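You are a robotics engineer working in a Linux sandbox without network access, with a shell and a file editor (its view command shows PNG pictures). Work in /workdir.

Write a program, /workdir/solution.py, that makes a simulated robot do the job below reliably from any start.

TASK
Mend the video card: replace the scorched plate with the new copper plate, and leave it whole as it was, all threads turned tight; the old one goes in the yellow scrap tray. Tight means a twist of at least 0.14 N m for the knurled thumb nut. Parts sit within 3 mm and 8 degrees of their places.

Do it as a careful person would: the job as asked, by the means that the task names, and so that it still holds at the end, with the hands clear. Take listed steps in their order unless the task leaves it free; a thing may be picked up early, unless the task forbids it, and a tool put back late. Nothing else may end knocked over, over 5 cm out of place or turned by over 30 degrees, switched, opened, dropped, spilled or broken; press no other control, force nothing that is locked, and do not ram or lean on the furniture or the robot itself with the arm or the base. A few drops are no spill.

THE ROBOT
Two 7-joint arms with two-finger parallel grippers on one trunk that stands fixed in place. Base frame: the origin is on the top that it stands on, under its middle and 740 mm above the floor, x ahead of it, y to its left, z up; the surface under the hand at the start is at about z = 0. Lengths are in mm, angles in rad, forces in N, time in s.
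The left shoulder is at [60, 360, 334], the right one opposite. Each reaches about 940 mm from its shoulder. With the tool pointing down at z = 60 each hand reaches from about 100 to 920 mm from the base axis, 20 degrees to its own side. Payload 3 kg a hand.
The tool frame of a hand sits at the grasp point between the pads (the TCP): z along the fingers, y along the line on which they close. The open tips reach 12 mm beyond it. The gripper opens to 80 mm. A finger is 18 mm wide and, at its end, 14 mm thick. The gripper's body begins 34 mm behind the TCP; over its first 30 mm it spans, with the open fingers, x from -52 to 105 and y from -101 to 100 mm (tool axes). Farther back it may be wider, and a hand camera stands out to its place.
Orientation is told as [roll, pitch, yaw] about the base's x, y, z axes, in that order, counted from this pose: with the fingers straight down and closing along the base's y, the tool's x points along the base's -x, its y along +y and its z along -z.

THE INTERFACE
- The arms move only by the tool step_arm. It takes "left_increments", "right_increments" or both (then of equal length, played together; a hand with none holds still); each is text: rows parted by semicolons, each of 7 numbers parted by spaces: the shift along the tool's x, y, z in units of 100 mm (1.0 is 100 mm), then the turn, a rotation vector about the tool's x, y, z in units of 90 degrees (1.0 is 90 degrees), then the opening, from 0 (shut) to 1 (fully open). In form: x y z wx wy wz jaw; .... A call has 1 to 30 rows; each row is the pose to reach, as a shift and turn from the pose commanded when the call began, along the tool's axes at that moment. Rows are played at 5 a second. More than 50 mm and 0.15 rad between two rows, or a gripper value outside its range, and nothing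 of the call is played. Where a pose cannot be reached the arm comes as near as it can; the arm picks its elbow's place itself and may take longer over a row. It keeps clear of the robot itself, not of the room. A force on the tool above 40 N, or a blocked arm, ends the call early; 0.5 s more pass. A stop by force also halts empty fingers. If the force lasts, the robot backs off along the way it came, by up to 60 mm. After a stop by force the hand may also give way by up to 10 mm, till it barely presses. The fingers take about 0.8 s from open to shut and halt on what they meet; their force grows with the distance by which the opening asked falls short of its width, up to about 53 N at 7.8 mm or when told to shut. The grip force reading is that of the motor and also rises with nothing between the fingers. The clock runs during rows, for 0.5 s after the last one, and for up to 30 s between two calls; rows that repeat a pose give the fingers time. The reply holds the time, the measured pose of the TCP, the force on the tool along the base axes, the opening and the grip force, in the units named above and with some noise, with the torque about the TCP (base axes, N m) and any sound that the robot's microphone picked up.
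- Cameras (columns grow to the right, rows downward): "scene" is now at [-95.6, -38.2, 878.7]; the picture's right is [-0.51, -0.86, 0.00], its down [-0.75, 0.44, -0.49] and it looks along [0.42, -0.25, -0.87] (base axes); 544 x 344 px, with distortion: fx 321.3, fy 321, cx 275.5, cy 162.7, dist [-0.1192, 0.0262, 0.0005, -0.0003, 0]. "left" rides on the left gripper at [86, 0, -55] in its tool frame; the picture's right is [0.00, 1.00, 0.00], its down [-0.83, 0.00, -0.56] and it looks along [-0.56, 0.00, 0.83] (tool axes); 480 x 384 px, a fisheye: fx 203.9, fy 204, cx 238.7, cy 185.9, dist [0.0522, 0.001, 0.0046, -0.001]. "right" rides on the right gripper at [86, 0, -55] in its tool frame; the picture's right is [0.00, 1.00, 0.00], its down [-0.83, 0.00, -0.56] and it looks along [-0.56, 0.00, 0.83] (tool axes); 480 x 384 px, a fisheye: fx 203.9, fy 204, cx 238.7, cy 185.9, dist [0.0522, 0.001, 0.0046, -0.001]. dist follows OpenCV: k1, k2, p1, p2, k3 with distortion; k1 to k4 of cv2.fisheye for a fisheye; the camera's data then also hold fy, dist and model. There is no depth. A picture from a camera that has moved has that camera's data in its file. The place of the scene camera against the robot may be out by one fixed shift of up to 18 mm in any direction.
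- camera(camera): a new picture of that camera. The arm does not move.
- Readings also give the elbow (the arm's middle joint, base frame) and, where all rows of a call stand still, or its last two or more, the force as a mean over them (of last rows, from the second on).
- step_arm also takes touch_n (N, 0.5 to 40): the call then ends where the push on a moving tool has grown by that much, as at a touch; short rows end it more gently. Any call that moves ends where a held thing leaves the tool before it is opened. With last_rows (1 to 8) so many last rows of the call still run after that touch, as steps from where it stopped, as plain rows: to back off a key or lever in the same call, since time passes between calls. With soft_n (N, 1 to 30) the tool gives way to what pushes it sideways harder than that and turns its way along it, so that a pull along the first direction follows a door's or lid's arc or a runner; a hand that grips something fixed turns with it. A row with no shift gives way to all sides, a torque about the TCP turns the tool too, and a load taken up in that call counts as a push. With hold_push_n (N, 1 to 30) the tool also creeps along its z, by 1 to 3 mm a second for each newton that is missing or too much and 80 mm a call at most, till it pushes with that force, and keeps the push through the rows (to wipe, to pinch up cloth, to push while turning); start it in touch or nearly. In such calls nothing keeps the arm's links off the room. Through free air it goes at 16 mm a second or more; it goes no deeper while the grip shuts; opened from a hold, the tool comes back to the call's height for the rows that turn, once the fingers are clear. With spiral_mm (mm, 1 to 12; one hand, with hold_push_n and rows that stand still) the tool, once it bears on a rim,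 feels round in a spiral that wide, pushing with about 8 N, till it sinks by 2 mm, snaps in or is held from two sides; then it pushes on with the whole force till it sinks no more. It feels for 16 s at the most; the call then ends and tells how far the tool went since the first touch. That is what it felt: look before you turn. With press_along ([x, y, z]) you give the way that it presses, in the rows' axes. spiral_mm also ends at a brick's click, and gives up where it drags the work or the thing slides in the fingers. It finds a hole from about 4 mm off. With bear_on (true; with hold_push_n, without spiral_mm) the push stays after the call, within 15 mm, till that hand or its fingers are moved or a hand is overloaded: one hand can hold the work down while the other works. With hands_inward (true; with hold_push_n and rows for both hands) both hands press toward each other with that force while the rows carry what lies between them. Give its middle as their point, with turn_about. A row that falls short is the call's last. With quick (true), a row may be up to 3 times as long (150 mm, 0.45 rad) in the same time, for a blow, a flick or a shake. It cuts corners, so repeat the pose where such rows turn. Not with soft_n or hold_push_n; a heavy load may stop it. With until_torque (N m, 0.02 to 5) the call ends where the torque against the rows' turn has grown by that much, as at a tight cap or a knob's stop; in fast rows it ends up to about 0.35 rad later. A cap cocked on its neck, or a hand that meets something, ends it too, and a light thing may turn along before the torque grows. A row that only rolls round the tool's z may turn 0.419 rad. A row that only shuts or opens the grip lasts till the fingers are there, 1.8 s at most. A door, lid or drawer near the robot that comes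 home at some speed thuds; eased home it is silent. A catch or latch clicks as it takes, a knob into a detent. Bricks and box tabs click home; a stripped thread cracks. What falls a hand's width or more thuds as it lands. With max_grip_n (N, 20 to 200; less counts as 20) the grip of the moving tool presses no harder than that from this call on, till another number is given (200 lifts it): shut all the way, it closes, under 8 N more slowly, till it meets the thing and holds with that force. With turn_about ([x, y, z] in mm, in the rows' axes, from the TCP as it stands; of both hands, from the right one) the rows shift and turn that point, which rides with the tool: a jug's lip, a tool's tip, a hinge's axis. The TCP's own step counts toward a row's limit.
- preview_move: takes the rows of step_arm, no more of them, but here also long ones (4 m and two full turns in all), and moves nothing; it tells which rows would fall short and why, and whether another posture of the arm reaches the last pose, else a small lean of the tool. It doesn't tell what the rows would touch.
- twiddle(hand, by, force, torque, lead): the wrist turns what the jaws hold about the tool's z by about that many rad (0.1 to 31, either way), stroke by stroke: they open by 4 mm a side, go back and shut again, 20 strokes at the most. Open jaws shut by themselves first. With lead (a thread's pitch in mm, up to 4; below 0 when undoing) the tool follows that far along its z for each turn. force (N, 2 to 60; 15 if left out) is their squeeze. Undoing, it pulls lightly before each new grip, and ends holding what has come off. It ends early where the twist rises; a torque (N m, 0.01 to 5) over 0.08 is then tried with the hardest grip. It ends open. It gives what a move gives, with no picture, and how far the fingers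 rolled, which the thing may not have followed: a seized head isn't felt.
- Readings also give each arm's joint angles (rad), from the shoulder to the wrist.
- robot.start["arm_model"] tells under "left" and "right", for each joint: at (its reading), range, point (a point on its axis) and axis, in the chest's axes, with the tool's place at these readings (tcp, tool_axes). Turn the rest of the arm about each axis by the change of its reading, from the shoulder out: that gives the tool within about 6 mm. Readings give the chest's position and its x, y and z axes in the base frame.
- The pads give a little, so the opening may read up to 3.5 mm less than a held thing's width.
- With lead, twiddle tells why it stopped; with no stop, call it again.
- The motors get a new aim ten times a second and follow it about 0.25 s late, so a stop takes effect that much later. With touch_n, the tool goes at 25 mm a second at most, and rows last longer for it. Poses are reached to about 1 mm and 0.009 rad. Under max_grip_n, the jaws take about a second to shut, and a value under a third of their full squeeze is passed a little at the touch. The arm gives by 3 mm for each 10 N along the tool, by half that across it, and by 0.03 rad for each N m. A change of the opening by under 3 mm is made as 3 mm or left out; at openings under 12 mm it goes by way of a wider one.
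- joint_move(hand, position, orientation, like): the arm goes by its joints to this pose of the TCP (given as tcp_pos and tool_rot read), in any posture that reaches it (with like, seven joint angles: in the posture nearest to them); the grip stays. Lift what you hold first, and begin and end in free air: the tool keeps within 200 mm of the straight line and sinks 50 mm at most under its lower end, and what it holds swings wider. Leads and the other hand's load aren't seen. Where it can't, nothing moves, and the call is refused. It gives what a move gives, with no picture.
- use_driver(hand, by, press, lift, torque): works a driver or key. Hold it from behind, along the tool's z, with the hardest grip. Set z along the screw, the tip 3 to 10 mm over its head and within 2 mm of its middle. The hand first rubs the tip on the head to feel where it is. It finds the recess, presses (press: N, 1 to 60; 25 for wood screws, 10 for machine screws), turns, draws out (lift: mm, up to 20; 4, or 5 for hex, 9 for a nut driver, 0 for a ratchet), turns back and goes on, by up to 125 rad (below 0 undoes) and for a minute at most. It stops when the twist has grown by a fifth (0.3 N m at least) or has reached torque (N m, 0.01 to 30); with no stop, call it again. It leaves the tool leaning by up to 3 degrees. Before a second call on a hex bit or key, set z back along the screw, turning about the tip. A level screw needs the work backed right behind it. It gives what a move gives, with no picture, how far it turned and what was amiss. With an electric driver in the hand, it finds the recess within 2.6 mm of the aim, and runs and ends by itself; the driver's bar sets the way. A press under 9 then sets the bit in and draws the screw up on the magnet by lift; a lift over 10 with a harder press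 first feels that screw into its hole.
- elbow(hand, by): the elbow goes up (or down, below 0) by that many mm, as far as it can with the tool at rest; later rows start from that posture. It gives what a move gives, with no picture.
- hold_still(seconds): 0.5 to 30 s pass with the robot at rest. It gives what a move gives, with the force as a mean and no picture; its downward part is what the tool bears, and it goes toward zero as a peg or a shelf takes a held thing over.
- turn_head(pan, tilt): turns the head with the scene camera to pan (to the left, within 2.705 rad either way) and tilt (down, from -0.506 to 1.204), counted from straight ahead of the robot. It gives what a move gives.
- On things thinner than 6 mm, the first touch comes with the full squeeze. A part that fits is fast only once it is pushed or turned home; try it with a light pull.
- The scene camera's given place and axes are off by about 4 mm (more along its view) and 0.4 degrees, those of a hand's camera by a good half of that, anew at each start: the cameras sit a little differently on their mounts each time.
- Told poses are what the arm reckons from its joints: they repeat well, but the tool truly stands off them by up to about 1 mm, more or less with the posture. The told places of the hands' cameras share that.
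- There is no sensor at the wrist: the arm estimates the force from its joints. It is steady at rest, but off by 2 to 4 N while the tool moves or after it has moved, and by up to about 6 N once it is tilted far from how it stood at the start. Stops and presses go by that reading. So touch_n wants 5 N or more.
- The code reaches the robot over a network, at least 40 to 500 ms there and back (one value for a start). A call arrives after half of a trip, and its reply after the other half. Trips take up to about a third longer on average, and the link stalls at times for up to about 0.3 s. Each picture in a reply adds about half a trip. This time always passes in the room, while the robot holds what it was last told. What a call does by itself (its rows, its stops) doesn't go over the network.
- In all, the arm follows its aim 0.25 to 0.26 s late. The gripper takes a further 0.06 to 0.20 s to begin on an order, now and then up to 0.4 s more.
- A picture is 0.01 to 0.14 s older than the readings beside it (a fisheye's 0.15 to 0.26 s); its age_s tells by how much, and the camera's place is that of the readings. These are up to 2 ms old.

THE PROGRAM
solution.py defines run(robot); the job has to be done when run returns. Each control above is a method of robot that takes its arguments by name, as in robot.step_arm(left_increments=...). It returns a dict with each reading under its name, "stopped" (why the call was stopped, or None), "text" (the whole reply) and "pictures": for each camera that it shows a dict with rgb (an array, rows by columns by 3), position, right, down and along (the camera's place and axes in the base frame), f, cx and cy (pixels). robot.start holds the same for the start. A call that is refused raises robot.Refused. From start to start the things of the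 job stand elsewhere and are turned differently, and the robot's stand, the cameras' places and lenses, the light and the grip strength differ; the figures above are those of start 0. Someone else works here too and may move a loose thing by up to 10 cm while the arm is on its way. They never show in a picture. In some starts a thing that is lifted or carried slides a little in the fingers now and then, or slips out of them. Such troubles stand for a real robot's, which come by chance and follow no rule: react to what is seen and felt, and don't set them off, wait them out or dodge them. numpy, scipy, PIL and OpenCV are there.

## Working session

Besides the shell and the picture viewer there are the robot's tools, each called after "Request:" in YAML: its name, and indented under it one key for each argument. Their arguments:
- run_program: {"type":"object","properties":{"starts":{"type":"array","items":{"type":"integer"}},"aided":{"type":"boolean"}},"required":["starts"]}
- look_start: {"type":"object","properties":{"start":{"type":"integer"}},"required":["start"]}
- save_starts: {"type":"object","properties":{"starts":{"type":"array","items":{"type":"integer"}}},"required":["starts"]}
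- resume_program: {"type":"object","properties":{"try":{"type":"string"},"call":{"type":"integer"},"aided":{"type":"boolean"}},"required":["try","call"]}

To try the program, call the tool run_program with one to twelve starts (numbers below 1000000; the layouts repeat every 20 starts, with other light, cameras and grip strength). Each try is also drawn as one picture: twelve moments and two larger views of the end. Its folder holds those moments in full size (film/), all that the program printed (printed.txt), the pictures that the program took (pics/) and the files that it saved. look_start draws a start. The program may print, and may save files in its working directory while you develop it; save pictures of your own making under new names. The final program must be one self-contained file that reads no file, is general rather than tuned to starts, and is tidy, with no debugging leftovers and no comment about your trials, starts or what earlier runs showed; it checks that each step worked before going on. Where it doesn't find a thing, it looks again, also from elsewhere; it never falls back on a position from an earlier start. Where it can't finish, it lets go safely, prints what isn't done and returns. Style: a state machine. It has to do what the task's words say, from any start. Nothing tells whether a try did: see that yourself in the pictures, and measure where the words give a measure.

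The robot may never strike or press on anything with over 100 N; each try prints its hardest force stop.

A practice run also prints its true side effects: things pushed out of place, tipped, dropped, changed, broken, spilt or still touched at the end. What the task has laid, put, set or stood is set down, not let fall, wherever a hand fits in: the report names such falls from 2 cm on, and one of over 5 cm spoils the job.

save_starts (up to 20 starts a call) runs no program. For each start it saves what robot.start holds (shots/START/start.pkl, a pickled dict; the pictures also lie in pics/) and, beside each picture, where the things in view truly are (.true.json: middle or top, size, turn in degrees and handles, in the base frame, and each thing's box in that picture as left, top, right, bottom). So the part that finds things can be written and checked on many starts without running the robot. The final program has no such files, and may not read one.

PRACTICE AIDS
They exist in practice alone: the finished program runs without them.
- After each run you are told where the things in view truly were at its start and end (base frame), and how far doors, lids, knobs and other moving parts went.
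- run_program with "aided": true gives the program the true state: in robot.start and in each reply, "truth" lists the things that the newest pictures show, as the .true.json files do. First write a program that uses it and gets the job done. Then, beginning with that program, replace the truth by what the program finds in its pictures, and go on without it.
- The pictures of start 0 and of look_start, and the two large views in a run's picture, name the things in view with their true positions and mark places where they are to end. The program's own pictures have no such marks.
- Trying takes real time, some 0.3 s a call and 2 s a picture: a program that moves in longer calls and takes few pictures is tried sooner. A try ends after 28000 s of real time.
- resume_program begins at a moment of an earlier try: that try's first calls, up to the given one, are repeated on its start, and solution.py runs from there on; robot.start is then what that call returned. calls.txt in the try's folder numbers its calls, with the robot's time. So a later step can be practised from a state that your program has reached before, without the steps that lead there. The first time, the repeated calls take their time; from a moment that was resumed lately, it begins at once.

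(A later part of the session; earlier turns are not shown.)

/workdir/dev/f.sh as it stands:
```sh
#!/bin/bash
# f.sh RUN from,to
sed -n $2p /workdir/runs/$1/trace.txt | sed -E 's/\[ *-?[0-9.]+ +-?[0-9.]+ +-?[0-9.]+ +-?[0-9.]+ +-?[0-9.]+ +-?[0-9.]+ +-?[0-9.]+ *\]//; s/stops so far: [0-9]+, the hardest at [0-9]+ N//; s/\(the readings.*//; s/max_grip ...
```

```bash
cd /workdir && for r in runs/03[5-9]_* runs/040_*; do awk -v r=$r '/^==/{st=$2" "$3" "$4} /spiral_mm/{print r, st, prev2; print "    ", $0} {prev2=$0}' $r/trace.txt; done | sed -E 's/\[ *-?[0-9.]+ +-?[0-9.]+ +-?[0-9.]+ +-?[0-9.]+ +-?[0-9.]+ +-?[0-9.]+ +-?[0-9.]+ *\]//; s/ +/ /g' | grep -A1 "SET_NUT" | cut -c1-330 | head -90
```

```text
runs/036_start120 SET_NUT second nut #411 t867 r rows8 {'touch_n': 5.0} [247.2, -194.7, 82.2] [0.007, -0.007, 0.516] F [2.3, 0.0, 2.6] Mz 0.19 w 18.4 stops so far: 1, the hardest at 40 N | stopped in row 5 (right hand): the force on the tool changed by as much as was asked; the commanded pose now lies on the row's line, as far a
 #412 t880 r rows3 {'hold_push_n': 5.0, 'spiral_mm': 3} [245.5, -194.3, 72.1] [0.0, -0.014, 0.517] F [5.9, -0.9, -8.7] Mz -0.11 w 18.4 the right tool went since the first touch: [-1.6, 0.5, -9.9] | stops so far: 1, the hardest at 40 N
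--
runs/036_start121 SET_NUT second nut #389 t806 r rows8 {'touch_n': 5.0} [245.2, -192.9, 80.8] [0.005, -0.005, -2.095] F [0.2, 1.0, 0.0] Mz 0.04 w 19.8 stops so far: 1, the hardest at 40 N | stopped in row 5 (right hand): the force on the tool changed by as much as was asked; the commanded pose now lies on the row's line, as far 
 #390 t810 r rows3 {'hold_push_n': 5.0, 'spiral_mm': 3} [245.5, -193.2, 74.0] [0.002, -0.003, -2.094] F [-0.3, 0.0, 0.7] Mz 0.11 w 18.4 the right tool went since the first touch: [0.4, -0.4, -7.1] | stops so far: 1, the hardest at 40 N | stopped in row 3 (right hand): it sank and bears again, or is held from two sides; the comma
runs/036_start121 SET_NUT first nut #472 t996 r rows8 {'touch_n': 5.0} [245.2, -364.2, 82.6] [0.0, -0.12, -2.62] F [0.1, 1.0, 0.5] Mz -0.04 w 18.4 stops so far: 1, the hardest at 40 N | stopped in row 5 (right hand): the force on the tool changed by as much as was asked; the commanded pose now lies on the row's line, as far alon
 #473 t1000 r rows3 {'hold_push_n': 5.0, 'spiral_mm': 3} [246.2, -365.6, 74.5] [0.0, -0.124, -2.618] F [0.6, 1.3, 2.2] Mz 0.07 w 18.4 the right tool went since the first touch: [1.0, -1.1, -8.0] | stops so far: 1, the hardest at 40 N | stopped in row 3 (right hand): it sank and bears again, or is held from two sides; the command
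--
runs/036_start122 SET_NUT second nut #352 t802 r rows8 {'touch_n': 5.0} [247.2, -194.9, 82.0] [-0.003, 0.0, 0.522] F [0.5, -1.1, 2.1] Mz 0.06 w 18.5 stops so far: 1, the hardest at 40 N | stopped in row 4 (right hand): the force on the tool changed by as much as was asked; the commanded pose now lies on the row's line, as far al
 #353 t807 r rows3 {'hold_push_n': 5.0, 'spiral_mm': 3} [245.3, -194.4, 72.4] [0.0, 0.002, 0.52] F [2.3, 0.1, 1.7] Mz 0.02 w 18.5 the right tool went since the first touch: [-1.8, 0.6, -9.5] | stops so far: 1, the hardest at 40 N | stopped in row 3 (right hand): it sank and bears again, or is held from two sides; the commanded p
runs/036_start122 SET_NUT first nut #416 t962 r rows8 {'touch_n': 5.0} [246.5, -367.1, 82.7] [0.0, -0.119, -2.619] F [2.2, -0.6, 2.4] Mz -0.07 w 19.2 stops so far: 1, the hardest at 40 N | stopped in row 5 (right hand): the force on the tool changed by as much as was asked; the commanded pose now lies on the row's line, as far a
 #417 t966 r rows3 {'hold_push_n': 5.0, 'spiral_mm': 3} [245.0, -365.8, 73.2] [0.0, -0.12, -2.625] F [2.3, 0.1, 1.4] Mz 0.1 w 18.5 the right tool went since the first touch: [-1.1, 1.2, -9.3] | stops so far: 1, the hardest at 40 N | stopped in row 3 (right hand): it sank and bears again, or is held from two sides; the commanded 
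--
runs/036_start123 SET_NUT second nut #339 t708 r rows8 {'touch_n': 5.0} [245.1, -195.1, 81.4] [0.0, 0.0, 0.52] F [0.2, 0.9, 2.3] Mz 0.21 w 18.4 stopped in row 5 (right hand): the force on the tool changed by as much as was asked; the commanded pose now lies on the row's line, as far along as the tool got
 #340 t711 r rows3 {'hold_push_n': 5.0, 'spiral_mm': 3} [244.5, -194.3, 72.4] [0.0, 0.0, 0.519] F [-0.8, 0.3, 2.4] Mz 0.21 w 18.4 the right tool went since the first touch: [-0.5, 0.5, -8.8] | stopped in row 3 (right hand): it sank and bears again, or is held from two sides; the commanded pose is now the measured one
runs/036_start123 SET_NUT first nut #423 t913 r rows8 {'touch_n': 5.0} [244.7, -367.3, 83.0] [0.005, -0.124, -2.614] F [-0.4, 0.3, 2.3] Mz 0.15 w 18.4 stopped in row 4 (right hand): the force on the tool changed by as much as was asked; the commanded pose now lies on the row's line, as far along as the tool got
 #424 t916 r rows3 {'hold_push_n': 5.0, 'spiral_mm': 3} [243.6, -367.2, 73.6] [0.0, -0.124, -2.616] F [0.7, -0.2, 2.7] Mz 0.24 w 18.4 the right tool went since the first touch: [-0.6, 0.1, -8.3] | stopped in row 3 (right hand): it sank and bears again, or is held from two sides; the commanded pose is now the measured one
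--
runs/036_start124 SET_NUT second nut #403 t869 l rows8 {'touch_n': 5.0} [325.2, 260.5, 84.3] [0.0, -0.948, -2.358] F [-2.4, -0.7, -0.9] Mz -0.14 w 17.6 stopped in row 4 (left hand): the force on the tool changed by as much as was asked; the commanded pose now lies on the row's line, as far along as the tool got
 #404 t873 l rows3 {'hold_push_n': 5.0, 'spiral_mm': 3} [324.5, 260.7, 75.8] [-0.002, -0.952, -2.356] F [-2.8, -0.9, -0.5] Mz 0.22 w 17.6 the left tool went since the first touch: [-0.8, 0.3, -8.8] | stopped in row 3 (left hand): it sank and bears again, or is held from two sides; the commanded pose is now the measured one
--
runs/036_start125 SET_NUT first nut #375 t794 l rows8 {'touch_n': 5.0} [196.2, -15.5, 81.2] [-0.002, 0.0, -0.523] F [1.0, -1.3, -0.1] Mz 0.08 w 19.0 stops so far: 1, the hardest at 40 N | stopped in row 5 (left hand): the force on the tool changed by as much as was asked; the commanded pose now lies on the row's line, as far alo
 #376 t798 l rows3 {'hold_push_n': 5.0, 'spiral_mm': 3} [195.3, -15.2, 72.0] [0.002, -0.003, -0.522] F [1.5, 0.6, 1.4] Mz 0.03 w 18.6 the left tool went since the first touch: [-0.6, 0.2, -8.4] | stops so far: 1, the hardest at 40 N | stopped in row 3 (left hand): it sank and bears again, or is held from two sides; the commanded
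--
runs/036_start130 SET_NUT second nut #354 t793 r rows8 {'touch_n': 5.0} [245.1, -193.6, 83.0] [0.0, -0.124, 2.623] F [0.4, -0.1, -0.5] Mz -0.03 w 19.6 stopped in row 5 (right hand): the force on the tool changed by as much as was asked; the commanded pose now lies on the row's line, as far along as the tool got
 #355 t800 r rows3 {'hold_push_n': 5.0, 'spiral_mm': 3} [244.9, -193.4, 74.2] [0.0, -0.122, 2.623] F [0.9, -0.4, 0.6] Mz 0.05 w 18.7 the right tool went since the first touch: [0.0, 0.0, 0.0] | stopped in row 3 (right hand): it sank and bears again, or is held from two sides; the commanded pose is now the measured one
runs/036_start130 SET_NUT first nut #435 t983 r rows8 {'touch_n': 5.0} [245.2, -365.2, 82.5] [0.0, -0.119, -2.611] F [-0.2, -0.3, 1.4] Mz 0.02 w 20.0 stopped in row 5 (right hand): the force on the tool changed by as much as was asked; the commanded pose now lies on the row's line, as far along as the tool got
 #436 t988 r rows3 {'hold_push_n': 5.0, 'spiral_mm': 3} [246.2, -365.4, 74.8] [-0.002, -0.121, -2.614] F [-0.7, -3.0, 2.2] Mz -0.06 w 20.0 the right tool went since the first touch: [1.1, -0.1, -7.7] | stopped in row 3 (right hand): it sank and bears again, or is held from two sides; the commanded pose is now the measured one
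runs/036_start131 SET_NUT second nut #433 t908 r rows8 {'touch_n': 5.0} [245.5, -293.3, 81.9] [0.0, -0.121, -2.096] F [0.1, 0.0, -0.3] Mz -0.03 w 19.1 stopped in row 5 (right hand): the force on the tool changed by as much as was asked; the commanded pose now lies on the row's line, as far along as the tool got
 #434 t915 r rows3 {'hold_push_n': 5.0, 'spiral_mm': 3} [246.0, -293.3, 73.6] [0.0, -0.119, -2.107] F [-0.5, -0.8, 1.3] Mz -0.1 w 18.6 the right tool went since the first touch: [0.0, 0.0, 0.0] | stopped in row 3 (right hand): it sank and bears again, or is held from two sides; the commanded pose is now the measured one
runs/036_start131 SET_NUT first nut #607 t1340 r rows8 {'touch_n': 5.0} [249.0, -472.1, 84.1] [0.005, -0.857, 2.095] F [-0.1, -1.9, 2.5] Mz -0.04 w 18.0 stopped in row 4 (right hand): the force on the tool changed by as much as was asked; the commanded pose now lies on the row's line, as far along as the tool got
 #608 t1343 r rows3 {'hold_push_n': 5.0, 'spiral_mm': 3} [249.5, -472.6, 75.1] [0.004, -0.853, 2.096] F [-0.6, -1.7, 3.0] Mz -0.12 w 18.0 the right tool went since the first touch: [0.3, -0.6, -8.8] | stopped in row 3 (right hand): it sank and bears again, or is held from two sides; the commanded pose is now the measured one
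--
runs/036_start135 SET_NUT second nut #697 t1593 r rows8 {'touch_n': 5.0} [-37.0, -185.9, 81.5] [0.0, -0.002, -1.309] F [0.2, -0.2, -1.1] Mz 0.11 w 19.6 stopped in row 5 (right hand): the force on the tool changed by as much as was asked; the commanded pose now lies on the row's line, as far along as the tool got
 #698 t1597 r rows3 {'hold_push_n': 5.0, 'spiral_mm': 3} [-35.9, -185.2, 73.1] [-0.002, -0.004, -1.309] F [2.7, 2.9, -8.6] Mz 0.1 w 18.5 stops so far: 1, the hardest at 40 N | stopped in row 3 (right hand): the force on the tool passed its limit at 40 N (the readings are from after the stop); the commanded pose is now the measur
runs/036_start135 SET_NUT first nut #898 t1970 r rows8 {'touch_n': 5.0} [84.1, -63.9, 82.5] [-0.002, 0.0, 2.36] F [0.0, 1.2, 0.3] Mz 0.09 w 18.5 stops so far: 1, the hardest at 40 N | stopped in row 5 (right hand): the force on the tool changed by as much as was asked; the commanded pose now lies on the row's line, as far along 
 #899 t1974 r rows3 {'hold_push_n': 5.0, 'spiral_mm': 3} [85.5, -63.5, 72.8] [0.0, 0.0, 2.36] F [3.2, 0.6, -0.2] Mz 0.19 w 18.5 the right tool went since the first touch: [1.5, 0.6, -9.5] | stops so far: 1, the hardest at 40 N | stopped in row 3 (right hand): it sank and bears again, or is held from two sides; the commanded pose
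--
runs/036_start136 SET_NUT second nut #493 t1096 l rows8 {'touch_n': 5.0} [34.9, -184.2, 80.9] [-0.002, 0.004, -1.319] F [0.9, -1.2, -0.9] Mz -0.16 w 18.5 stopped in row 5 (left hand): the force on the tool changed by as much as was asked; the commanded pose now lies on the row's line, as far along as the tool got
 #494 t1100 l rows3 {'hold_push_n': 5.0, 'spiral_mm': 3} [34.5, -183.6, 72.1] [-0.002, 0.004, -1.319] F [1.3, -2.5, -0.1] Mz -0.1 w 18.5 the left tool went since the first touch: [-0.6, 0.6, -8.7] | stopped in row 3 (left hand): it sank and bears again, or is held from two sides; the commanded pose is now the measured one
runs/036_start136 SET_NUT first nut #813 t1817 l rows8 {'touch_n': 5.0} [163.6, -69.4, 82.9] [-0.004, 1.148, -0.79] F [-0.3, -0.3, 0.5] Mz -0.1 w 17.7 stopped in row 4 (left hand): the force on the tool changed by as much as was asked; the commanded pose now lies on the row's line, as far along as the tool got
 #814 t1822 l rows3 {'hold_push_n': 5.0, 'spiral_mm': 3} [161.6, -68.2, 73.6] [-0.002, 1.148, -0.789] F [-0.2, -0.8, 0.8] Mz -0.16 w 17.7 the left tool went since the first touch: [-2.1, 1.3, -9.5] | stopped in row 3 (left hand): it sank and bears again, or is held from two sides; the commanded pose is now the measured one
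--
runs/036_start138 SET_NUT second nut #416 t924 r rows8 {'touch_n': 5.0} [244.9, -243.0, 81.5] [0.0, 0.002, -1.566] F [0.2, -1.6, 1.0] Mz -0.14 w 19.2 stopped in row 5 (right hand): the force on the tool changed by as much as was asked; the commanded pose now lies on the row's line, as far along as the tool got
 #417 t929 r rows3 {'hold_push_n': 5.0, 'spiral_mm': 3} [245.0, -243.0, 72.8] [0.0, 0.004, -1.566] F [-0.2, -0.3, 2.5] Mz 0.13 w 18.5 the right tool went since the first touch: [0.0, 0.0, 0.0] | stopped in row 3 (right hand): it sank and bears again, or is held from two sides; the commanded pose is now the measured one
--
runs/036_start139 SET_NUT first nut #383 t790 r rows8 {'touch_n': 5.0} [195.4, -108.5, 81.7] [0.014, 1.154, 1.586] F [-1.7, 0.2, 3.1] Mz 0.2 w 17.6 stops so far: 1, the hardest at 40 N | stopped in row 5 (right hand): the force on the tool changed by as much as was asked; the commanded pose now lies on the row's line, as far alo
 #384 t801 r rows3 {'hold_push_n': 5.0, 'spiral_mm': 3} [194.5, -110.1, 74.6] [-0.005, 1.046, 1.555] F [-1.5, 2.3, 2.2] Mz 0.24 w 17.6 the right tool went since the first touch: [-0.6, -1.5, -6.2] | stops so far: 1, the hardest at 40 N | stopped in row 3 (right hand): it sank and bears again, or is held from two sides; the comma
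--
runs/039_start109 SET_NUT first nut #464 t1021 l rows8 {'touch_n': 5.0} [198.3, 132.9, 81.9] [-0.003, 0.0, 2.354] F [-0.3, 0.3, 2.8] Mz 0.3 w 19.9 stopped in row 5 (left hand): the force on the tool changed by as much as was asked; the commanded pose now lies on the row's line, as far along as the tool got
 #465 t1024 l rows3 {'hold_push_n': 5.0, 'spiral_mm': 3} [198.0, 131.8, 74.6] [0.0, -0.005, 2.353] F [-0.4, -0.1, 4.2] Mz 0.16 w 18.3 the left tool went since the first touch: [-0.1, -1.1, -7.2] | stopped in row 3 (left hand): it sank and bears again, or is held from two sides; the commanded pose is now the measured one
--
runs/039_start113 SET_NUT second nut #473 t1014 r rows8 {'touch_n': 5.0} [244.8, -292.7, 82.5] [0.0, -0.12, -2.092] F [-0.1, 3.1, 1.6] Mz 0.13 w 18.6 stopped in row 5 (right hand): the force on the tool changed by as much as was asked; the commanded pose now lies on the row's line, as far along as the tool got
 #474 t1019 r rows3 {'hold_push_n': 5.0, 'spiral_mm': 3} [246.9, -293.0, 73.1] [0.0, -0.12, -2.092] F [1.8, 2.6, 0.3] Mz -0.02 w 18.6 the right tool went since the first touch: [1.9, -0.5, -9.5] | stopped in row 3 (right hand): it sank and bears again, or is held from two sides; the commanded pose is now the measured one
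runs/039_start113 SET_NUT first nut #621 t1420 r rows8 {'touch_n': 5.0} [251.8, -460.2, 87.4] [-0.007, -0.85, -2.609] F [0.7, 1.9, 3.2] Mz 0.36 w 18.0 stopped in row 2 (right hand): the force on the tool changed by as much as was asked; the commanded pose now lies on the row's line, as far along as the tool got
 #622 t1425 r rows3 {'hold_push_n': 5.0, 'spiral_mm': 3} [254.4, -462.0, 78.0] [-0.003, -0.847, -2.613] F [-0.9, 2.6, 3.9] Mz 0.24 w 17.7 the right tool went since the first touch: [2.5, -1.7, -9.5] | stopped in row 3 (right hand): it sank and bears again, or is held from two sides; the commanded pose is now the measured one
--
runs/039_start118 SET_NUT second nut #467 t1066 r rows8 {'touch_n': 5.0} [245.4, -244.5, 82.0] [0.002, -0.114, -0.524] F [-0.8, 1.4, 1.1] Mz 0.08 w 18.5 stopped in row 5 (right hand): the force on the tool changed by as much as was asked; the commanded pose now lies on the row's line, as far along as the tool got
 #468 t1070 r rows3 {'hold_push_n': 5.0, 'spiral_mm': 3} [245.2, -243.7, 73.9] [0.004, -0.115, -0.524] F [-2.0, 1.1, 0.9] Mz 0.0 w 18.5 the right tool went since the first touch: [-0.5, 0.9, -8.3] | stopped in row 3 (right hand): it sank and bears again, or is held from two sides; the commanded pose is now the measured one
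--
runs/039_start119 SET_NUT second nut #290 t609 r rows8 {'touch_n': 5.0} [196.6, 55.4, 82.1] [-0.002, 0.0, -2.098] F [1.9, 1.1, -0.6] Mz 0.23 w 18.5 stopped in row 4 (right hand): the force on the tool changed by as much as was asked; the commanded pose now lies on the row's line, as far along as the tool got
 #291 t613 r rows3 {'hold_push_n': 5.0, 'spiral_mm': 3} [195.4, 56.6, 72.8] [0.0, 0.0, -2.1] F [0.8, 0.3, -0.1] Mz 0.44 w 18.5 the right tool went since the first touch: [-1.1, 1.2, -9.1] | stopped in row 3 (right hand): it sank and bears again, or is held from two sides; the commanded pose is now the measured one
--
runs/039_start122 SET_NUT second nut #439 t983 r rows8 {'touch_n': 5.0} [247.2, -187.7, 82.4] [0.003, 1.148, 1.573] F [4.2, -0.3, 2.3] Mz -0.45 w 17.7 stops so far: 1, the hardest at 40 N | stopped in row 4 (right hand): the force on the tool changed by as much as was asked; the commanded pose now lies on the row's line, as far 
 #440 t989 r rows3 {'hold_push_n': 5.0, 'spiral_mm': 3} [245.2, -186.6, 73.1] [0.0, 1.148, 1.56] F [3.4, -0.6, 2.4] Mz -0.58 w 17.7 the right tool went since the first touch: [-2.0, 1.2, -9.4] | stops so far: 1, the hardest at 40 N | stopped in row 3 (right hand): it sank and bears again, or is held from two sides; the commanded
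runs/039_start122 SET_NUT first nut #531 t1215 r rows8 {'touch_n': 5.0} [246.7, -367.3, 83.0] [0.002, -0.122, -2.625] F [1.9, 0.1, 1.4] Mz 0.02 w 18.7 stops so far: 1, the hardest at 40 N | stopped in row 4 (right hand): the force on the tool changed by as much as was asked; the commanded pose now lies on the row's line, as far 
 #532 t1219 r rows3 {'hold_push_n': 5.0, 'spiral_mm': 3} [244.9, -365.9, 73.8] [0.0, -0.121, -2.625] F [2.4, 0.4, 3.5] Mz 0.04 w 18.5 the right tool went since the first touch: [-1.4, 1.2, -9.3] | stops so far: 1, the hardest at 40 N | stopped in row 3 (right hand): it sank and bears again, or is held from two sides; the command
--
runs/039_start124 SET_NUT second nut #282 t583 l rows8 {'touch_n': 5.0} [319.0, 255.4, 81.3] [0.0, 0.005, 2.88] F [0.8, -3.4, -1.7] Mz -0.06 w 19.9 stopped in row 5 (left hand): the force on the tool changed by as much as was asked; the commanded pose now lies on the row's line, as far along as the tool got
 #283 t587 l rows3 {'hold_push_n': 5.0, 'spiral_mm': 3} [318.8, 255.0, 72.8] [0.002, 0.007, 2.88] F [0.8, -0.1, -0.5] Mz 0.22 w 19.9 the left tool went since the first touch: [0.0, 0.0, 0.0] | stopped in row 3 (left hand): it sank and bears again, or is held from two sides; the commanded pose is now the measured one
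runs/039_start125 SET_NUT second nut #266 t534 l rows8 {'touch_n': 5.0} [195.1, 157.3, 81.0] [-0.003, 0.0, -3.138] F [-0.1, 0.8, 0.5] Mz 0.05 w 19.8 stopped in row 5 (left hand): the force on the tool changed by as much as was asked; the commanded pose now lies on the row's line, as far along as the tool got
 #267 t540 l rows3 {'hold_push_n': 5.0, 'spiral_mm': 3} [195.2, 157.3, 74.0] [-0.005, 0.0, 3.117] F [0.6, 0.5, 2.0] Mz 0.17 w 18.6 the left tool went since the first touch: [0.0, 0.0, 0.0] | stopped in row 3 (left hand): it sank and bears again, or is held from two sides; the commanded pose is now the measured one
runs/039_start125 SET_NUT first nut #341 t705 l rows8 {'touch_n': 5.0} [196.9, -15.2, 82.4] [0.0, -0.002, -0.524] F [0.4, -0.3, 1.4] Mz 0.03 w 20.1 stopped in row 5 (left hand): the force on the tool changed by as much as was asked; the commanded pose now lies on the row's line, as far along as the tool got
 #342 t709 l rows3 {'hold_push_n': 5.0, 'spiral_mm': 3} [194.4, -14.5, 72.6] [0.0, -0.002, -0.524] F [0.2, -0.2, 1.7] Mz 0.08 w 20.1 the left tool went since the first touch: [-1.8, 0.6, -9.2] | stops so far: 1, the hardest at 60 N | stopped in row 3 (left hand): the force on the tool passed its limit at 60 N (the readings are f
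--
runs/039_start130 SET_NUT second nut #325 t720 r rows8 {'touch_n': 5.0} [244.4, -193.1, 83.2] [0.0, -0.124, 2.622] F [0.7, -0.4, -0.5] Mz 0.08 w 19.6 stops so far: 1, the hardest at 46 N | stopped in row 5 (right hand): the force on the tool passed its limit at 46 N (the readings are from after the stop); the commanded pose is n
 #326 t721 r rows3 {'hold_push_n': 5.0, 'spiral_mm': 3} [244.2, -193.1, 83.4] [0.0, -0.124, 2.622] F [1.7, -1.8, 2.7] Mz -0.05 w 19.6 stops so far: 2, the hardest at 46 N | stopped in row 2 (right hand): the force on the tool passed its limit at 40 N (the readings are from after the stop); the commanded pose is now the measured 
runs/039_start130 SET_NUT second nut #351 t764 r rows8 {'touch_n': 5.0} [244.5, -193.1, 83.1] [0.0, -0.124, 2.623] F [0.1, -0.5, 1.2] Mz 0.16 w 19.3 stops so far: 2, the hardest at 46 N | stopped in row 5 (right hand): the force on the tool changed by as much as was asked; the commanded pose now lies on the row's line, as far al
 #352 t768 r rows3 {'hold_push_n': 5.0, 'spiral_mm': 3} [244.4, -193.2, 75.5] [-0.002, -0.125, 2.608] F [0.7, -1.2, 1.3] Mz 0.04 w 18.5 the right tool went since the first touch: [0.0, 0.0, -7.6] | stops so far: 2, the hardest at 46 N | stopped in row 3 (right hand): it sank and bears again, or is held from two sides; the comman
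runs/039_start131 SET_NUT second nut #368 t733 r rows8 {'touch_n': 5.0} [244.9, -292.5, 83.4] [0.002, -0.117, -2.618] F [0.8, -0.1, 1.2] Mz -0.04 w 19.1 stopped in row 4 (right hand): the force on the tool changed by as much as was asked; the commanded pose now lies on the row's line, as far along as the tool got
 #369 t737 r rows3 {'hold_push_n': 5.0, 'spiral_mm': 3} [246.4, -293.6, 74.0] [0.002, -0.117, -2.618] F [-0.7, 0.3, 1.1] Mz 0.1 w 19.1 the right tool went since the first touch: [1.5, -0.8, -9.5] | stopped in row 3 (right hand): it sank and bears again, or is held from two sides; the commanded pose is now the measured one
runs/039_start131 SET_NUT first nut #483 t1048 r rows8 {'touch_n': 5.0} [244.7, -465.7, 81.9] [-0.005, -0.117, -2.093] F [0.3, 0.0, -0.5] Mz -0.04 w 19.1 stopped in row 5 (right hand): the force on the tool changed by as much as was asked; the commanded pose now lies on the row's line, as far along as the tool got
 #484 t1060 r rows3 {'hold_push_n': 5.0, 'spiral_mm': 3} [245.8, -466.0, 75.5] [-0.008, -0.117, -2.089] F [0.4, -0.4, 0.8] Mz -0.03 w 18.3 the right tool went since the first touch: [0.1, -0.6, 0.3] | stopped in row 3 (right hand): it sank and bears again, or is held from two sides; the commanded pose is now the measured one
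--
runs/039_start135 SET_NUT second nut #581 t1291 r rows8 {'touch_n': 5.0} [-37.7, -186.4, 81.9] [0.0, -0.006, 1.305] F [0.7, -0.7, -1.0] Mz 0.13 w 20.0 stops so far: 1, the hardest at 40 N | stopped in row 5 (right hand): the force on the tool changed by as much as was asked; the commanded pose now lies on the row's line, as far 
 #582 t1302 r rows3 {'hold_push_n': 5.0, 'spiral_mm': 3} [-35.8, -184.8, 72.6] [0.007, -0.003, 1.311] F [-0.3, -1.2, -1.1] Mz 0.12 w 20.0 the right tool went since the first touch: [1.7, 1.4, -9.2] | stops so far: 1, the hardest at 40 N | stopped in row 3 (right hand): it sank and bears again, or is held from two sides; the comm
runs/039_start135 SET_NUT first nut #801 t1771 r rows8 {'touch_n': 5.0} [84.0, -64.2, 82.0] [-0.003, -0.005, 2.358] F [0.6, -1.0, -0.2] Mz 0.15 w 18.9 stops so far: 1, the hardest at 40 N | stopped in row 5 (right hand): the force on the tool changed by as much as was asked; the commanded pose now lies on the row's line, as far 
 #802 t1776 r rows3 {'hold_push_n': 5.0, 'spiral_mm': 3} [85.3, -62.8, 72.5] [-0.002, -0.005, 2.358] F [0.4, -1.2, 0.8] Mz 0.11 w 18.5 the right tool went since the first touch: [1.1, 1.2, -9.5] | stops so far: 1, the hardest at 40 N | stopped in row 3 (right hand): it sank and bears again, or is held from two sides; the command
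--
runs/039_start136 SET_NUT first nut #651 t1376 l rows8 {'touch_n': 5.0} [158.2, -64.0, 81.9] [0.005, 0.005, -1.317] F [1.8, -1.7, -1.1] Mz -0.18 w 18.5 stops so far: 2, the hardest at 40 N | stopped in row 5 (left hand): the force on the tool changed by as much as was asked; the commanded pose now lies on the row's line, as far awk: fatal: cannot open file `runs/035_start2/trace.txt' for reading: No such file or directory
awk: fatal: cannot open file `runs/037_start122/trace.txt' for reading: No such file or directory
awk: fatal: cannot open file `runs/038_start122/trace.txt' for reading: No such file or directory
```

```bash
cd /workdir && grep -n "^==\|PRINT" runs/040_start113/trace.txt | head -30; grep -n "spiral" runs/040_start113/trace.txt | sed -E 's/\[ *-?[0-9.]+ +-?[0-9.]+ +-?[0-9.]+ +-?[0-9.]+ +-?[0-9.]+ +-?[0-9.]+ +-?[0-9.]+ *\]//; s/ +/ /g' | cut -c1-360
```

```text
1:== SURVEY None right t0
62:PRINT Trouble at "find the card, the tray and the copper plate": the shroud does not show clearly.
63:== RECOVER None right t70
64:== SURVEY None right t70
127:== UNDO_NUT first nut right t167
194:== PARK_NUT first nut right t311
205:== UNDO_NUT second nut right t332
286:== PARK_NUT second nut right t569
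295:== PARK_COOLER shroud right t584
319:== PARK_COOLER heat sink right t620
352:== SCRAP_OLD_PLATE scorched plate right t673
382:PRINT Trouble at "put the scorched plate in the tray": the fingers missed the scorched plate.
383:== RECOVER scorched plate right t715
460:== SCRAP_OLD_PLATE scorched plate right t768
490:PRINT Trouble at "put the scorched plate in the tray": the scorched plate slipped out of the fingers.
491:== RECOVER scorched plate right t806
553:== SCRAP_OLD_PLATE scorched plate right t852
585:== FIT_NEW_PLATE copper plate right t890
602:PRINT Trouble at "fit the copper plate": the copper plate slid in the fingers.
603:== RECOVER copper plate right t911
612:== FIT_NEW_PLATE copper plate right t922
641:PRINT Trouble at "fit the copper plate": the copper plate does not go into its place.
642:== RECOVER copper plate right t970
651:== FIT_NEW_PLATE copper plate right t984
683:PRINT Trouble at "fit the copper plate": the copper plate does not go into its place.
684:== RECOVER copper plate right t1030
693:== FIT_NEW_PLATE copper plate right t1044
720:PRINT Trouble at "fit the copper plate": the copper plate does not go into its place.
721:== RECOVER copper plate right t1081
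730:== FIT_NEW_PLATE copper plate right t1095
636: #498 t968 r rows3 {'hold_push_n': 5.0, 'spiral_mm': 3} [250.9, -381.1, 35.8] [0.0, 0.578, -0.045] F [-0.2, 2.7, -1.1] Mz 0.06 w 39.1 the right tool went since the first touch: [-2.4, -3.5, 1.1]
677: #528 t1026 r rows3 {'hold_push_n': 5.0, 'spiral_mm': 3} [254.0, -382.7, 33.9] [-0.005, 0.576, -0.014] F [0.9, 3.0, 0.1] Mz 0.14 w 39.4 the right tool went since the first touch: [0.1, -5.3, -0.1] | stopped in row 3 (right hand): it sank and bears again, or is held from two sides; the commanded pose is now the measured one
715: #555 t1079 r rows3 {'hold_push_n': 5.0, 'spiral_mm': 3} [249.4, -378.9, 34.2] [-0.009, 0.577, -0.018] F [-0.3, 2.2, -0.9] Mz 0.06 w 39.4 the right tool went since the first touch: [-4.8, -1.3, -0.2] | stopped in row 3 (right hand): it sank and bears again, or is held from two sides; the commanded pose is now the measured one
751: #580 t1127 r rows3 {'hold_push_n': 5.0, 'spiral_mm': 3} [255.1, -382.2, 34.2] [-0.002, 0.581, -0.004] F [-0.5, 4.7, 1.5] Mz 0.17 w 38.9 the right tool went since the first touch: [1.5, -4.2, -0.4] | stopped in row 3 (right hand): it sank and bears again, or is held from two sides; the commanded pose is now the measured one
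797: #615 t1198 r rows3 {'hold_push_n': 5.0, 'spiral_mm': 3} [252.5, -382.2, 33.8] [0.0, 0.613, 0.019] F [0.6, 3.2, 4.8] Mz 0.15 w 39.1 the right tool went since the first touch: [-4.4, -3.6, -0.7]
833: #640 t1255 r rows3 {'hold_push_n': 5.0, 'spiral_mm': 3} [250.7, -381.6, 33.8] [-0.003, 0.576, 0.014] F [0.5, 3.1, 7.5] Mz 0.07 w 38.9 the right tool went since the first touch: [-2.4, -3.7, -0.8]
869: #665 t1303 r rows3 {'hold_push_n': 5.0, 'spiral_mm': 3} [255.0, -381.6, 33.9] [-0.003, 0.581, -0.03] F [-1.0, 4.8, -0.2] Mz 0.21 w 38.9 the right tool went since the first touch: [2.3, -3.4, -0.7] | stopped in row 3 (right hand): it sank and bears again, or is held from two sides; the commanded pose is now the measured one
907: #692 t1351 r rows3 {'hold_push_n': 5.0, 'spiral_mm': 3} [253.4, -381.8, 34.2] [-0.003, 0.58, -0.006] F [0.9, 3.9, 0.4] Mz 0.21 w 38.9 the right tool went since the first touch: [0.6, -3.5, -0.9] | stopped in row 3 (right hand): it sank and bears again, or is held from two sides; the commanded pose is now the measured one
```

```bash
cd /workdir && for r in runs/03[0-9]_* runs/040_*; do [ -f $r/trace.txt ] && awk -v r=$r '/^==/{st=$2" "$3" "$4} /passed its limit/{print r, st, $0}' $r/trace.txt; done | sed -E 's/\[ *-?[0-9.]+ +-?[0-9.]+ +-?[0-9.]+ +-?[0-9.]+ +-?[0-9.]+ +-?[0-9.]+ +-?[0-9.]+ *\]//; s/stops so far: [0-9]+, the hardest at [0-9]+ N//; s/\(the readings.*//; s/ +/ /g; s/stopped in row//; s/the force on the tool passed its limit//' | grep -v "at 4[0-2] N" | cut -c1-260
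```

```text
runs/031_start19 PARK_NUT first nut #73 t160 r rows3 [204.1, -123.5, 90.8] [0.037, -0.005, 1.231] F [-6.2, 1.9, -0.9] Mz 0.13 w 39.9 |  3 (right hand):  at 51 N 
runs/032_start106 PARK_NUT first nut #71 t154 l rows3 [195.8, 123.7, 91.5] [-0.04, -0.005, 2.962] F [2.2, -0.3, -0.9] Mz 0.07 w 38.3 |  3 (left hand):  at 48 N 
runs/032_start106 SET_NUT first nut #159 t346 l rows2 {'touch_n': 5.0} [197.9, 133.6, 74.0] [-0.002, -0.122, -2.875] F [2.9, -4.4, -22.9] Mz 0.22 w 18.5 |  2 (left hand):  at 44 N 
runs/032_start116 UNDO_NUT first nut #49 t67 r rows14 {'max_grip_n': 200} [155.3, -61.9, 69.4] [0.0, -0.199, 2.223] F [-1.7, -0.8, 2.6] Mz 0.04 w 19.8 |  1 (right hand):  at 61 N 
runs/032_start116 UNDO_NUT first nut #51 t69 r rows14 {'max_grip_n': 200} [154.9, -61.0, 69.1] [0.002, -0.197, 2.223] F [0.7, 1.0, 0.5] Mz -0.07 w 19.8 |  1 (right hand):  at 56 N 
runs/032_start116 UNDO_NUT first nut #57 t88 r rows14 {'max_grip_n': 200} [156.0, -62.7, 70.3] [0.002, -0.201, 2.222] F [0.8, 1.0, 0.5] Mz 0.07 w 19.8 |  1 (right hand):  at 45 N 
runs/033_start105 PARK_NUT first nut #72 t166 l rows13 [196.2, -15.5, 90.8] [0.03, 0.002, 0.616] F [-3.5, 2.0, 1.6] Mz 0.19 w 17.3 |  4 (left hand):  at 47 N 
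runs/033_start105 RECOVER first nut #74 t168 l rows16 [197.5, -15.0, 90.3] [0.054, 0.005, 0.623] F [-2.9, 0.8, 0.8] Mz 0.16 w 17.5 |  4 (left hand):  at 48 N 
runs/033_start105 RECOVER first nut #76 t170 l rows16 [198.3, -14.9, 90.4] [0.078, 0.011, 0.594] F [-4.6, 2.1, 0.9] Mz 0.16 w 17.5 |  4 (left hand):  at 47 N 
runs/033_start105 RECOVER first nut #78 t172 l rows16 [199.5, -14.2, 90.3] [0.097, 0.01, 0.601] F [-3.7, 0.8, 0.9] Mz 0.18 w 17.3 |  4 (left hand):  at 48 N 
runs/033_start105 RECOVER first nut #80 t174 l rows15 [199.4, -14.7, 90.3] [0.122, -0.005, 0.574] F [-2.9, 3.8, 0.4] Mz 0.12 w 17.5 |  3 (left hand):  at 48 N 
runs/033_start105 RECOVER first nut #82 t177 l rows11 [199.3, -21.9, 92.9] [0.124, -0.012, 0.555] F [4.6, -7.3, 11.3] Mz 0.23 w 0.0 |  4 (left hand):  at 82 N 
runs/033_start16 UNDO_NUT first nut #47 t68 r rows1 {'max_grip_n': 20} [156.8, -63.5, 70.3] [-0.002, -0.202, 2.223] F [0.2, -0.5, 1.6] Mz 0.07 w 19.6 |  1 (right hand):  at 50 N 
runs/033_start35 FIT_NEW_PLATE copper plate #641 t1299 r rows3 {'hold_push_n': 5.0, 'spiral_mm': 3} [31.6, -130.0, 32.0] [-0.005, 0.0, -0.784] F [-0.9, -0.7, 1.3] Mz -0.08 w 39.0 the right tool went since the first touch: [-1.1, 0.1, 0.1] | |  3 (right hand): 
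runs/034_start104 SEAT_COOLER heat sink #247 t515 l rows14 {'touch_n': 5.0} [267.6, 202.2, 37.7] [-0.003, 0.203, 0.786] F [1.4, -0.6, -0.2] Mz 0.12 w 57.6 |  14 (left hand):  at 63 N 
runs/039_start122 TIGHTEN_NUT first nut #623 t1513 r rows14 {'max_grip_n': 40} [242.7, -364.9, 69.3] [0.005, -0.199, -2.363] F [1.4, 0.2, 0.9] Mz -0.14 w 29.8 |  1 (right hand):  at 57 N 
runs/039_start122 TIGHTEN_NUT first nut #630 t1523 r rows14 {'max_grip_n': 40} [240.4, -368.0, 69.1] [0.003, -0.204, -2.379] F [2.1, -2.3, 1.9] Mz -0.13 w 29.1 |  1 (right hand):  at 52 N 
runs/039_start122 TIGHTEN_NUT first nut #638 t1534 r rows14 {'max_grip_n': 40} [240.9, -369.4, 70.1] [0.011, -0.209, -2.376] F [0.9, -1.0, 0.8] Mz -0.21 w 26.0 |  1 (right hand):  at 53 N 
runs/039_start122 TIGHTEN_NUT first nut #647 t1548 r rows14 {'max_grip_n': 40} [254.8, -364.2, 69.5] [0.005, -0.174, -2.976] F [5.8, 0.1, 1.3] Mz -0.03 w 18.2 |  8 (right hand):  at 51 N 
runs/039_start125 SET_NUT first nut #342 t709 l rows3 {'hold_push_n': 5.0, 'spiral_mm': 3} [194.4, -14.5, 72.6] [0.0, -0.002, -0.524] F [0.2, -0.2, 1.7] Mz 0.08 w 20.1 the left tool went since the first touch: [-1.8, 0.6, -9.2] | |  3 (left hand):  at 60 N 
runs/039_start130 SET_NUT second nut #325 t720 r rows8 {'touch_n': 5.0} [244.4, -193.1, 83.2] [0.0, -0.124, 2.622] F [0.7, -0.4, -0.5] Mz 0.08 w 19.6 |  5 (right hand):  at 46 N 
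runs/040_start125 SET_NUT first nut #343 t716 l rows3 {'hold_push_n': 5.0, 'spiral_mm': 3} [195.3, -15.5, 75.0] [0.0, 0.002, -1.047] F [0.4, 0.3, 0.0] Mz 0.08 w 17.9 |  3 (left hand):  at 119 N 
```

```bash
cd /workdir && dev/f.sh 040_start113 612,642 330; dev/f.sh 040_start113 668,680 330; grep -rn "the hardest at" runs/0[2-4]*/trace.txt | grep -oE "^runs/[0-9a-z_]+|hardest at [0-9]+" | paste - - | awk '{if ($4>m[$1]) m[$1]=$4} END{for (k in m) if (m[k]>55) print k, m[k]}' | sort
```

```text
== FIT_NEW_PLATE copper plate right t922
 plans 122 2.6s slack 24.3
 #480 t927 r joint_move [253.3, -620.0, 115.2] [-0.005, 0.581, -0.524] F [1.5, 2.1, -0.9] Mz 0.12 w 51.3 dev 0.06 
 #482 t929 r rows6 [253.0, -619.5, 44.8] [0.002, 0.578, -0.518] F [0.1, 3.0, -0.3] Mz 0.03 w 51.3 
 #483 picture 55 copper [244.0, -617.0, 3.0] y-120.0 t0
 fit NEW_PLATE 1 [ 246.09 -616.71 6. -0. -0. 60.25] q0.71 moved [-0.6 -0.78 0. -0. -0. 0.07]
 #484 t930 r rows1 [253.1, -620.4, 32.7] [0.001, 0.58, -0.518] F [0.1, 3.7, -1.6] Mz 0.17 w 51.3 
 #485 t932 r rows6 {'touch_n': 7} [253.1, -620.9, 18.3] [0.002, 0.578, -0.519] F [0.1, 3.4, 1.1] Mz 0.01 w 51.3 
 #486 t934 r rows3 {'g': 20} [253.1, -620.8, 18.3] [0.002, 0.578, -0.519] F [0.0, 3.4, 1.3] Mz 0.01 w 39.7 
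 #487 t935 r rows3 {'g': 200} [253.1, -620.9, 18.3] [0.002, 0.578, -0.519] F [-0.2, 3.2, 1.3] Mz 0.0 w 39.1 
 #488 t937 r rows9 {'touch_n': 14, 'g': 200} [252.8, -620.1, 56.7] [0.002, 0.578, -0.519] F [1.8, 3.6, -2.5] Mz 0.03 w 39.1 
 #489 picture 56 copper [245.0, -615.0, 41.0] y-119.0 t0
 fit NEW_PLATE 1 [ 245.88 -614.98 45.94 -0.09 -0. 60.54] q0.85 moved [ 0.99 0.39 1.54 -0.08 0.14 0.34]
 slide 1.62 [ 0.12 0. 14.76 108.47 108.47 32.25]
 plans 3 0.1s slack 22.8
 #491 t942 r rows19 [252.4, -377.6, 76.3] [0.003, 0.583, 0.005] F [1.3, 1.5, -1.7] Mz 0.07 w 39.1 
 #492 picture 57 copper [243.0, -377.0, 62.0] y-90.0 t0
 fit NEW_PLATE 1 [ 244.83 -376.48 65.8 0.27 0.04 90.33] q0.80 moved [ 1.11 -0.65 1.76 -0.09 -0.01 0.13]
 slide 1.91 [ 0.12 0. 14.76 108.47 108.47 32.25]
 #493 t945 r rows7 {'touch_n': 7} [252.9, -377.5, 39.4] [0.002, 0.583, 0.004] F [2.2, 4.3, -0.6] Mz 0.29 w 39.1 
 #494 t946 r rows3 [252.9, -378.5, 39.4] [-0.002, 0.574, 0.002] F [0.2, 2.7, -0.7] Mz 0.2 w 39.1 
 #495 t948 r rows3 [252.6, -377.4, 39.0] [-0.002, 0.574, 0.002] F [0.5, 1.6, -0.3] Mz -0.04 w 39.1 
 #496 t949 r rows3 [253.0, -377.8, 39.2] [-0.002, 0.574, 0.002] F [0.0, 3.4, -0.4] Mz 0.15 w 39.1 
 #497 t951 r rows7 {'touch_n': 5.0} [253.2, -377.4, 34.8] [0.0, 0.574, 0.002] F [-1.3, 3.3, 1.1] Mz 0.07 w 39.1 stopped in row 5 (right hand): TOUCH
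 #498 t968 r rows3 {'hold_push_n': 5.0, 'spiral_mm': 3} [250.9, -381.1, 35.8] [0.0, 0.578, -0.045] F [-0.2, 2.7, -1.1] Mz 0.06 w 39.1 the right tool went since the first touch: [-2.4, -3.5, 1.1]
 #499 t970 r rows6 {'touch_n': 14, 'g': 200} [250.6, -381.0, 56.1] [0.0, 0.578, -0.026] F [0.1, 3.0, -2.7] Mz 0.0 w 39.1 
 #500 picture 58 copper [241.0, -380.0, 42.0] y-91.0 t1
 fit NEW_PLATE 1 [ 243.23 -380.13 45.35 -0.04 -0.09 88.39] q0.75 moved [ 0.68 -0.77 1.55 -0.09 -0.03 -0.12]
 slide 1.76 [ 0.12 0. 14.76 108.47 108.47 32.25]
PRINT Trouble at "fit the copper plate": the copper plate does not go into its place.
== RECOVER copper plate right t970
 fit NEW_PLATE 1 [ 244.23 -376.43 66.39 -0.46 -0.07 90.77] q0.80 moved [ 1.32 0.27 2.33 -0.11 0.15 0.54]
 slide 2.38 [ 0.54 0. 14.8 108.47 108.47 32.25]
 #521 t1007 r rows7 {'touch_n': 7} [253.0, -377.7, 39.5] [-0.004, 0.574, 0.003] F [0.5, 2.8, 0.1] Mz 0.12 w 39.4 
 #522 t1008 r rows3 [253.6, -378.4, 38.9] [0.004, 0.585, 0.007] F [-1.6, 3.0, -1.3] Mz 0.19 w 39.4 
 #523 t1009 r rows3 [253.2, -377.3, 39.1] [-0.003, 0.574, 0.004] F [0.1, 3.4, -0.7] Mz 0.18 w 39.4 
 #524 t1011 r rows3 [253.3, -378.3, 39.1] [0.002, 0.583, 0.0] F [0.5, 1.8, -0.8] Mz 0.17 w 39.4 
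 #525 t1012 r rows3 [252.9, -378.3, 39.5] [0.005, 0.574, 0.002] F [0.9, 3.6, -1.2] Mz 0.15 w 39.4 
 #526 t1013 r rows3 [253.9, -377.6, 39.1] [0.0, 0.581, 0.009] F [0.1, 3.8, -0.6] Mz 0.11 w 39.4 
 #527 t1015 r rows7 {'touch_n': 5.0} [253.9, -377.5, 34.4] [0.002, 0.581, 0.009] F [0.7, 2.6, -0.4] Mz 0.18 w 39.4 stopped in row 5 (right hand): TOUCH
 #528 t1026 r rows3 {'hold_push_n': 5.0, 'spiral_mm': 3} [254.0, -382.7, 33.9] [-0.005, 0.576, -0.014] F [0.9, 3.0, 0.1] Mz 0.14 w 39.4 the right tool went since the first touch: [0.1, -5.3, -0.1] | stopped in row 3 (right hand): it sank and bears again, or is held from two sides; the commanded pose is now the measured one
 #529 t1028 r rows6 {'touch_n': 14, 'g': 200} [253.5, -382.7, 56.3] [-0.004, 0.578, -0.014] F [0.3, 3.1, -2.8] Mz 0.12 w 39.4 
 #530 picture 63 copper [243.0, -382.0, 43.0] y-91.0 t0
 fit NEW_PLATE 1 [ 244.82 -381.03 46.65 -0.15 0.73 89.78] q0.76 moved [1.6 0.17 2.46 0.37 0.37 0.46]
runs/025_start5 64
runs/026_start36 69
runs/032_start116 61
runs/033_start105 82
runs/033_start35 92
runs/034_start104 63
runs/039_start122 57
runs/039_start125 60
runs/040_start125 119
```

```bash
cd /workdir && cat dev/rl.py && python3 dev/rl.py 040_start113 "[56,57,58,62]" 2 2
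```

```text
exec(open('/workdir/dev/vlib.py').read())
def views(run):
    out=[]; W={}
    for l in pickle.load(open(f'/workdir/runs/{run}/log.pkl','rb')):
        if l['cam']!='scene' and l['tool'][2,3]>250: W.setdefault(l['cam'],[]).append(white_of(l['pic']))
        v=View(l['pic'],np.zeros(6) if l['shift'] is None else l['shift'],l['tool'],l['width'] or 80,l['white'] if l.get('white') is not None else np.median(W.get(l['cam'],[np.ones(3)]),0)); v.raw=l['pic']['rgb']; v.truth=l['truth']; v.state=l['state']; v.n=l['n']; out.append(v)
    return out
def tagged(v,i,sc=1):
    im=cv2.resize(v.raw[:,:,::-1],None,fx=sc,fy=sc,interpolation=cv2.INTER_CUBIC); cv2.putText(im,'%d %s'%(i,v.state),(5,20),0,0.6,(0,255,255),1); return im
if __name__=='__main__' and len(sys.argv)>2 and sys.argv[0].endswith('rl.py'):
    V=views(sys.argv[1]); idx=eval(sys.argv[2]); sc=float(sys.argv[3]) if len(sys.argv)>3 else 1
    sheet([tagged(V[i],i,sc) for i in idx],int(sys.argv[4]) if len(sys.argv)>4 else 4)
```

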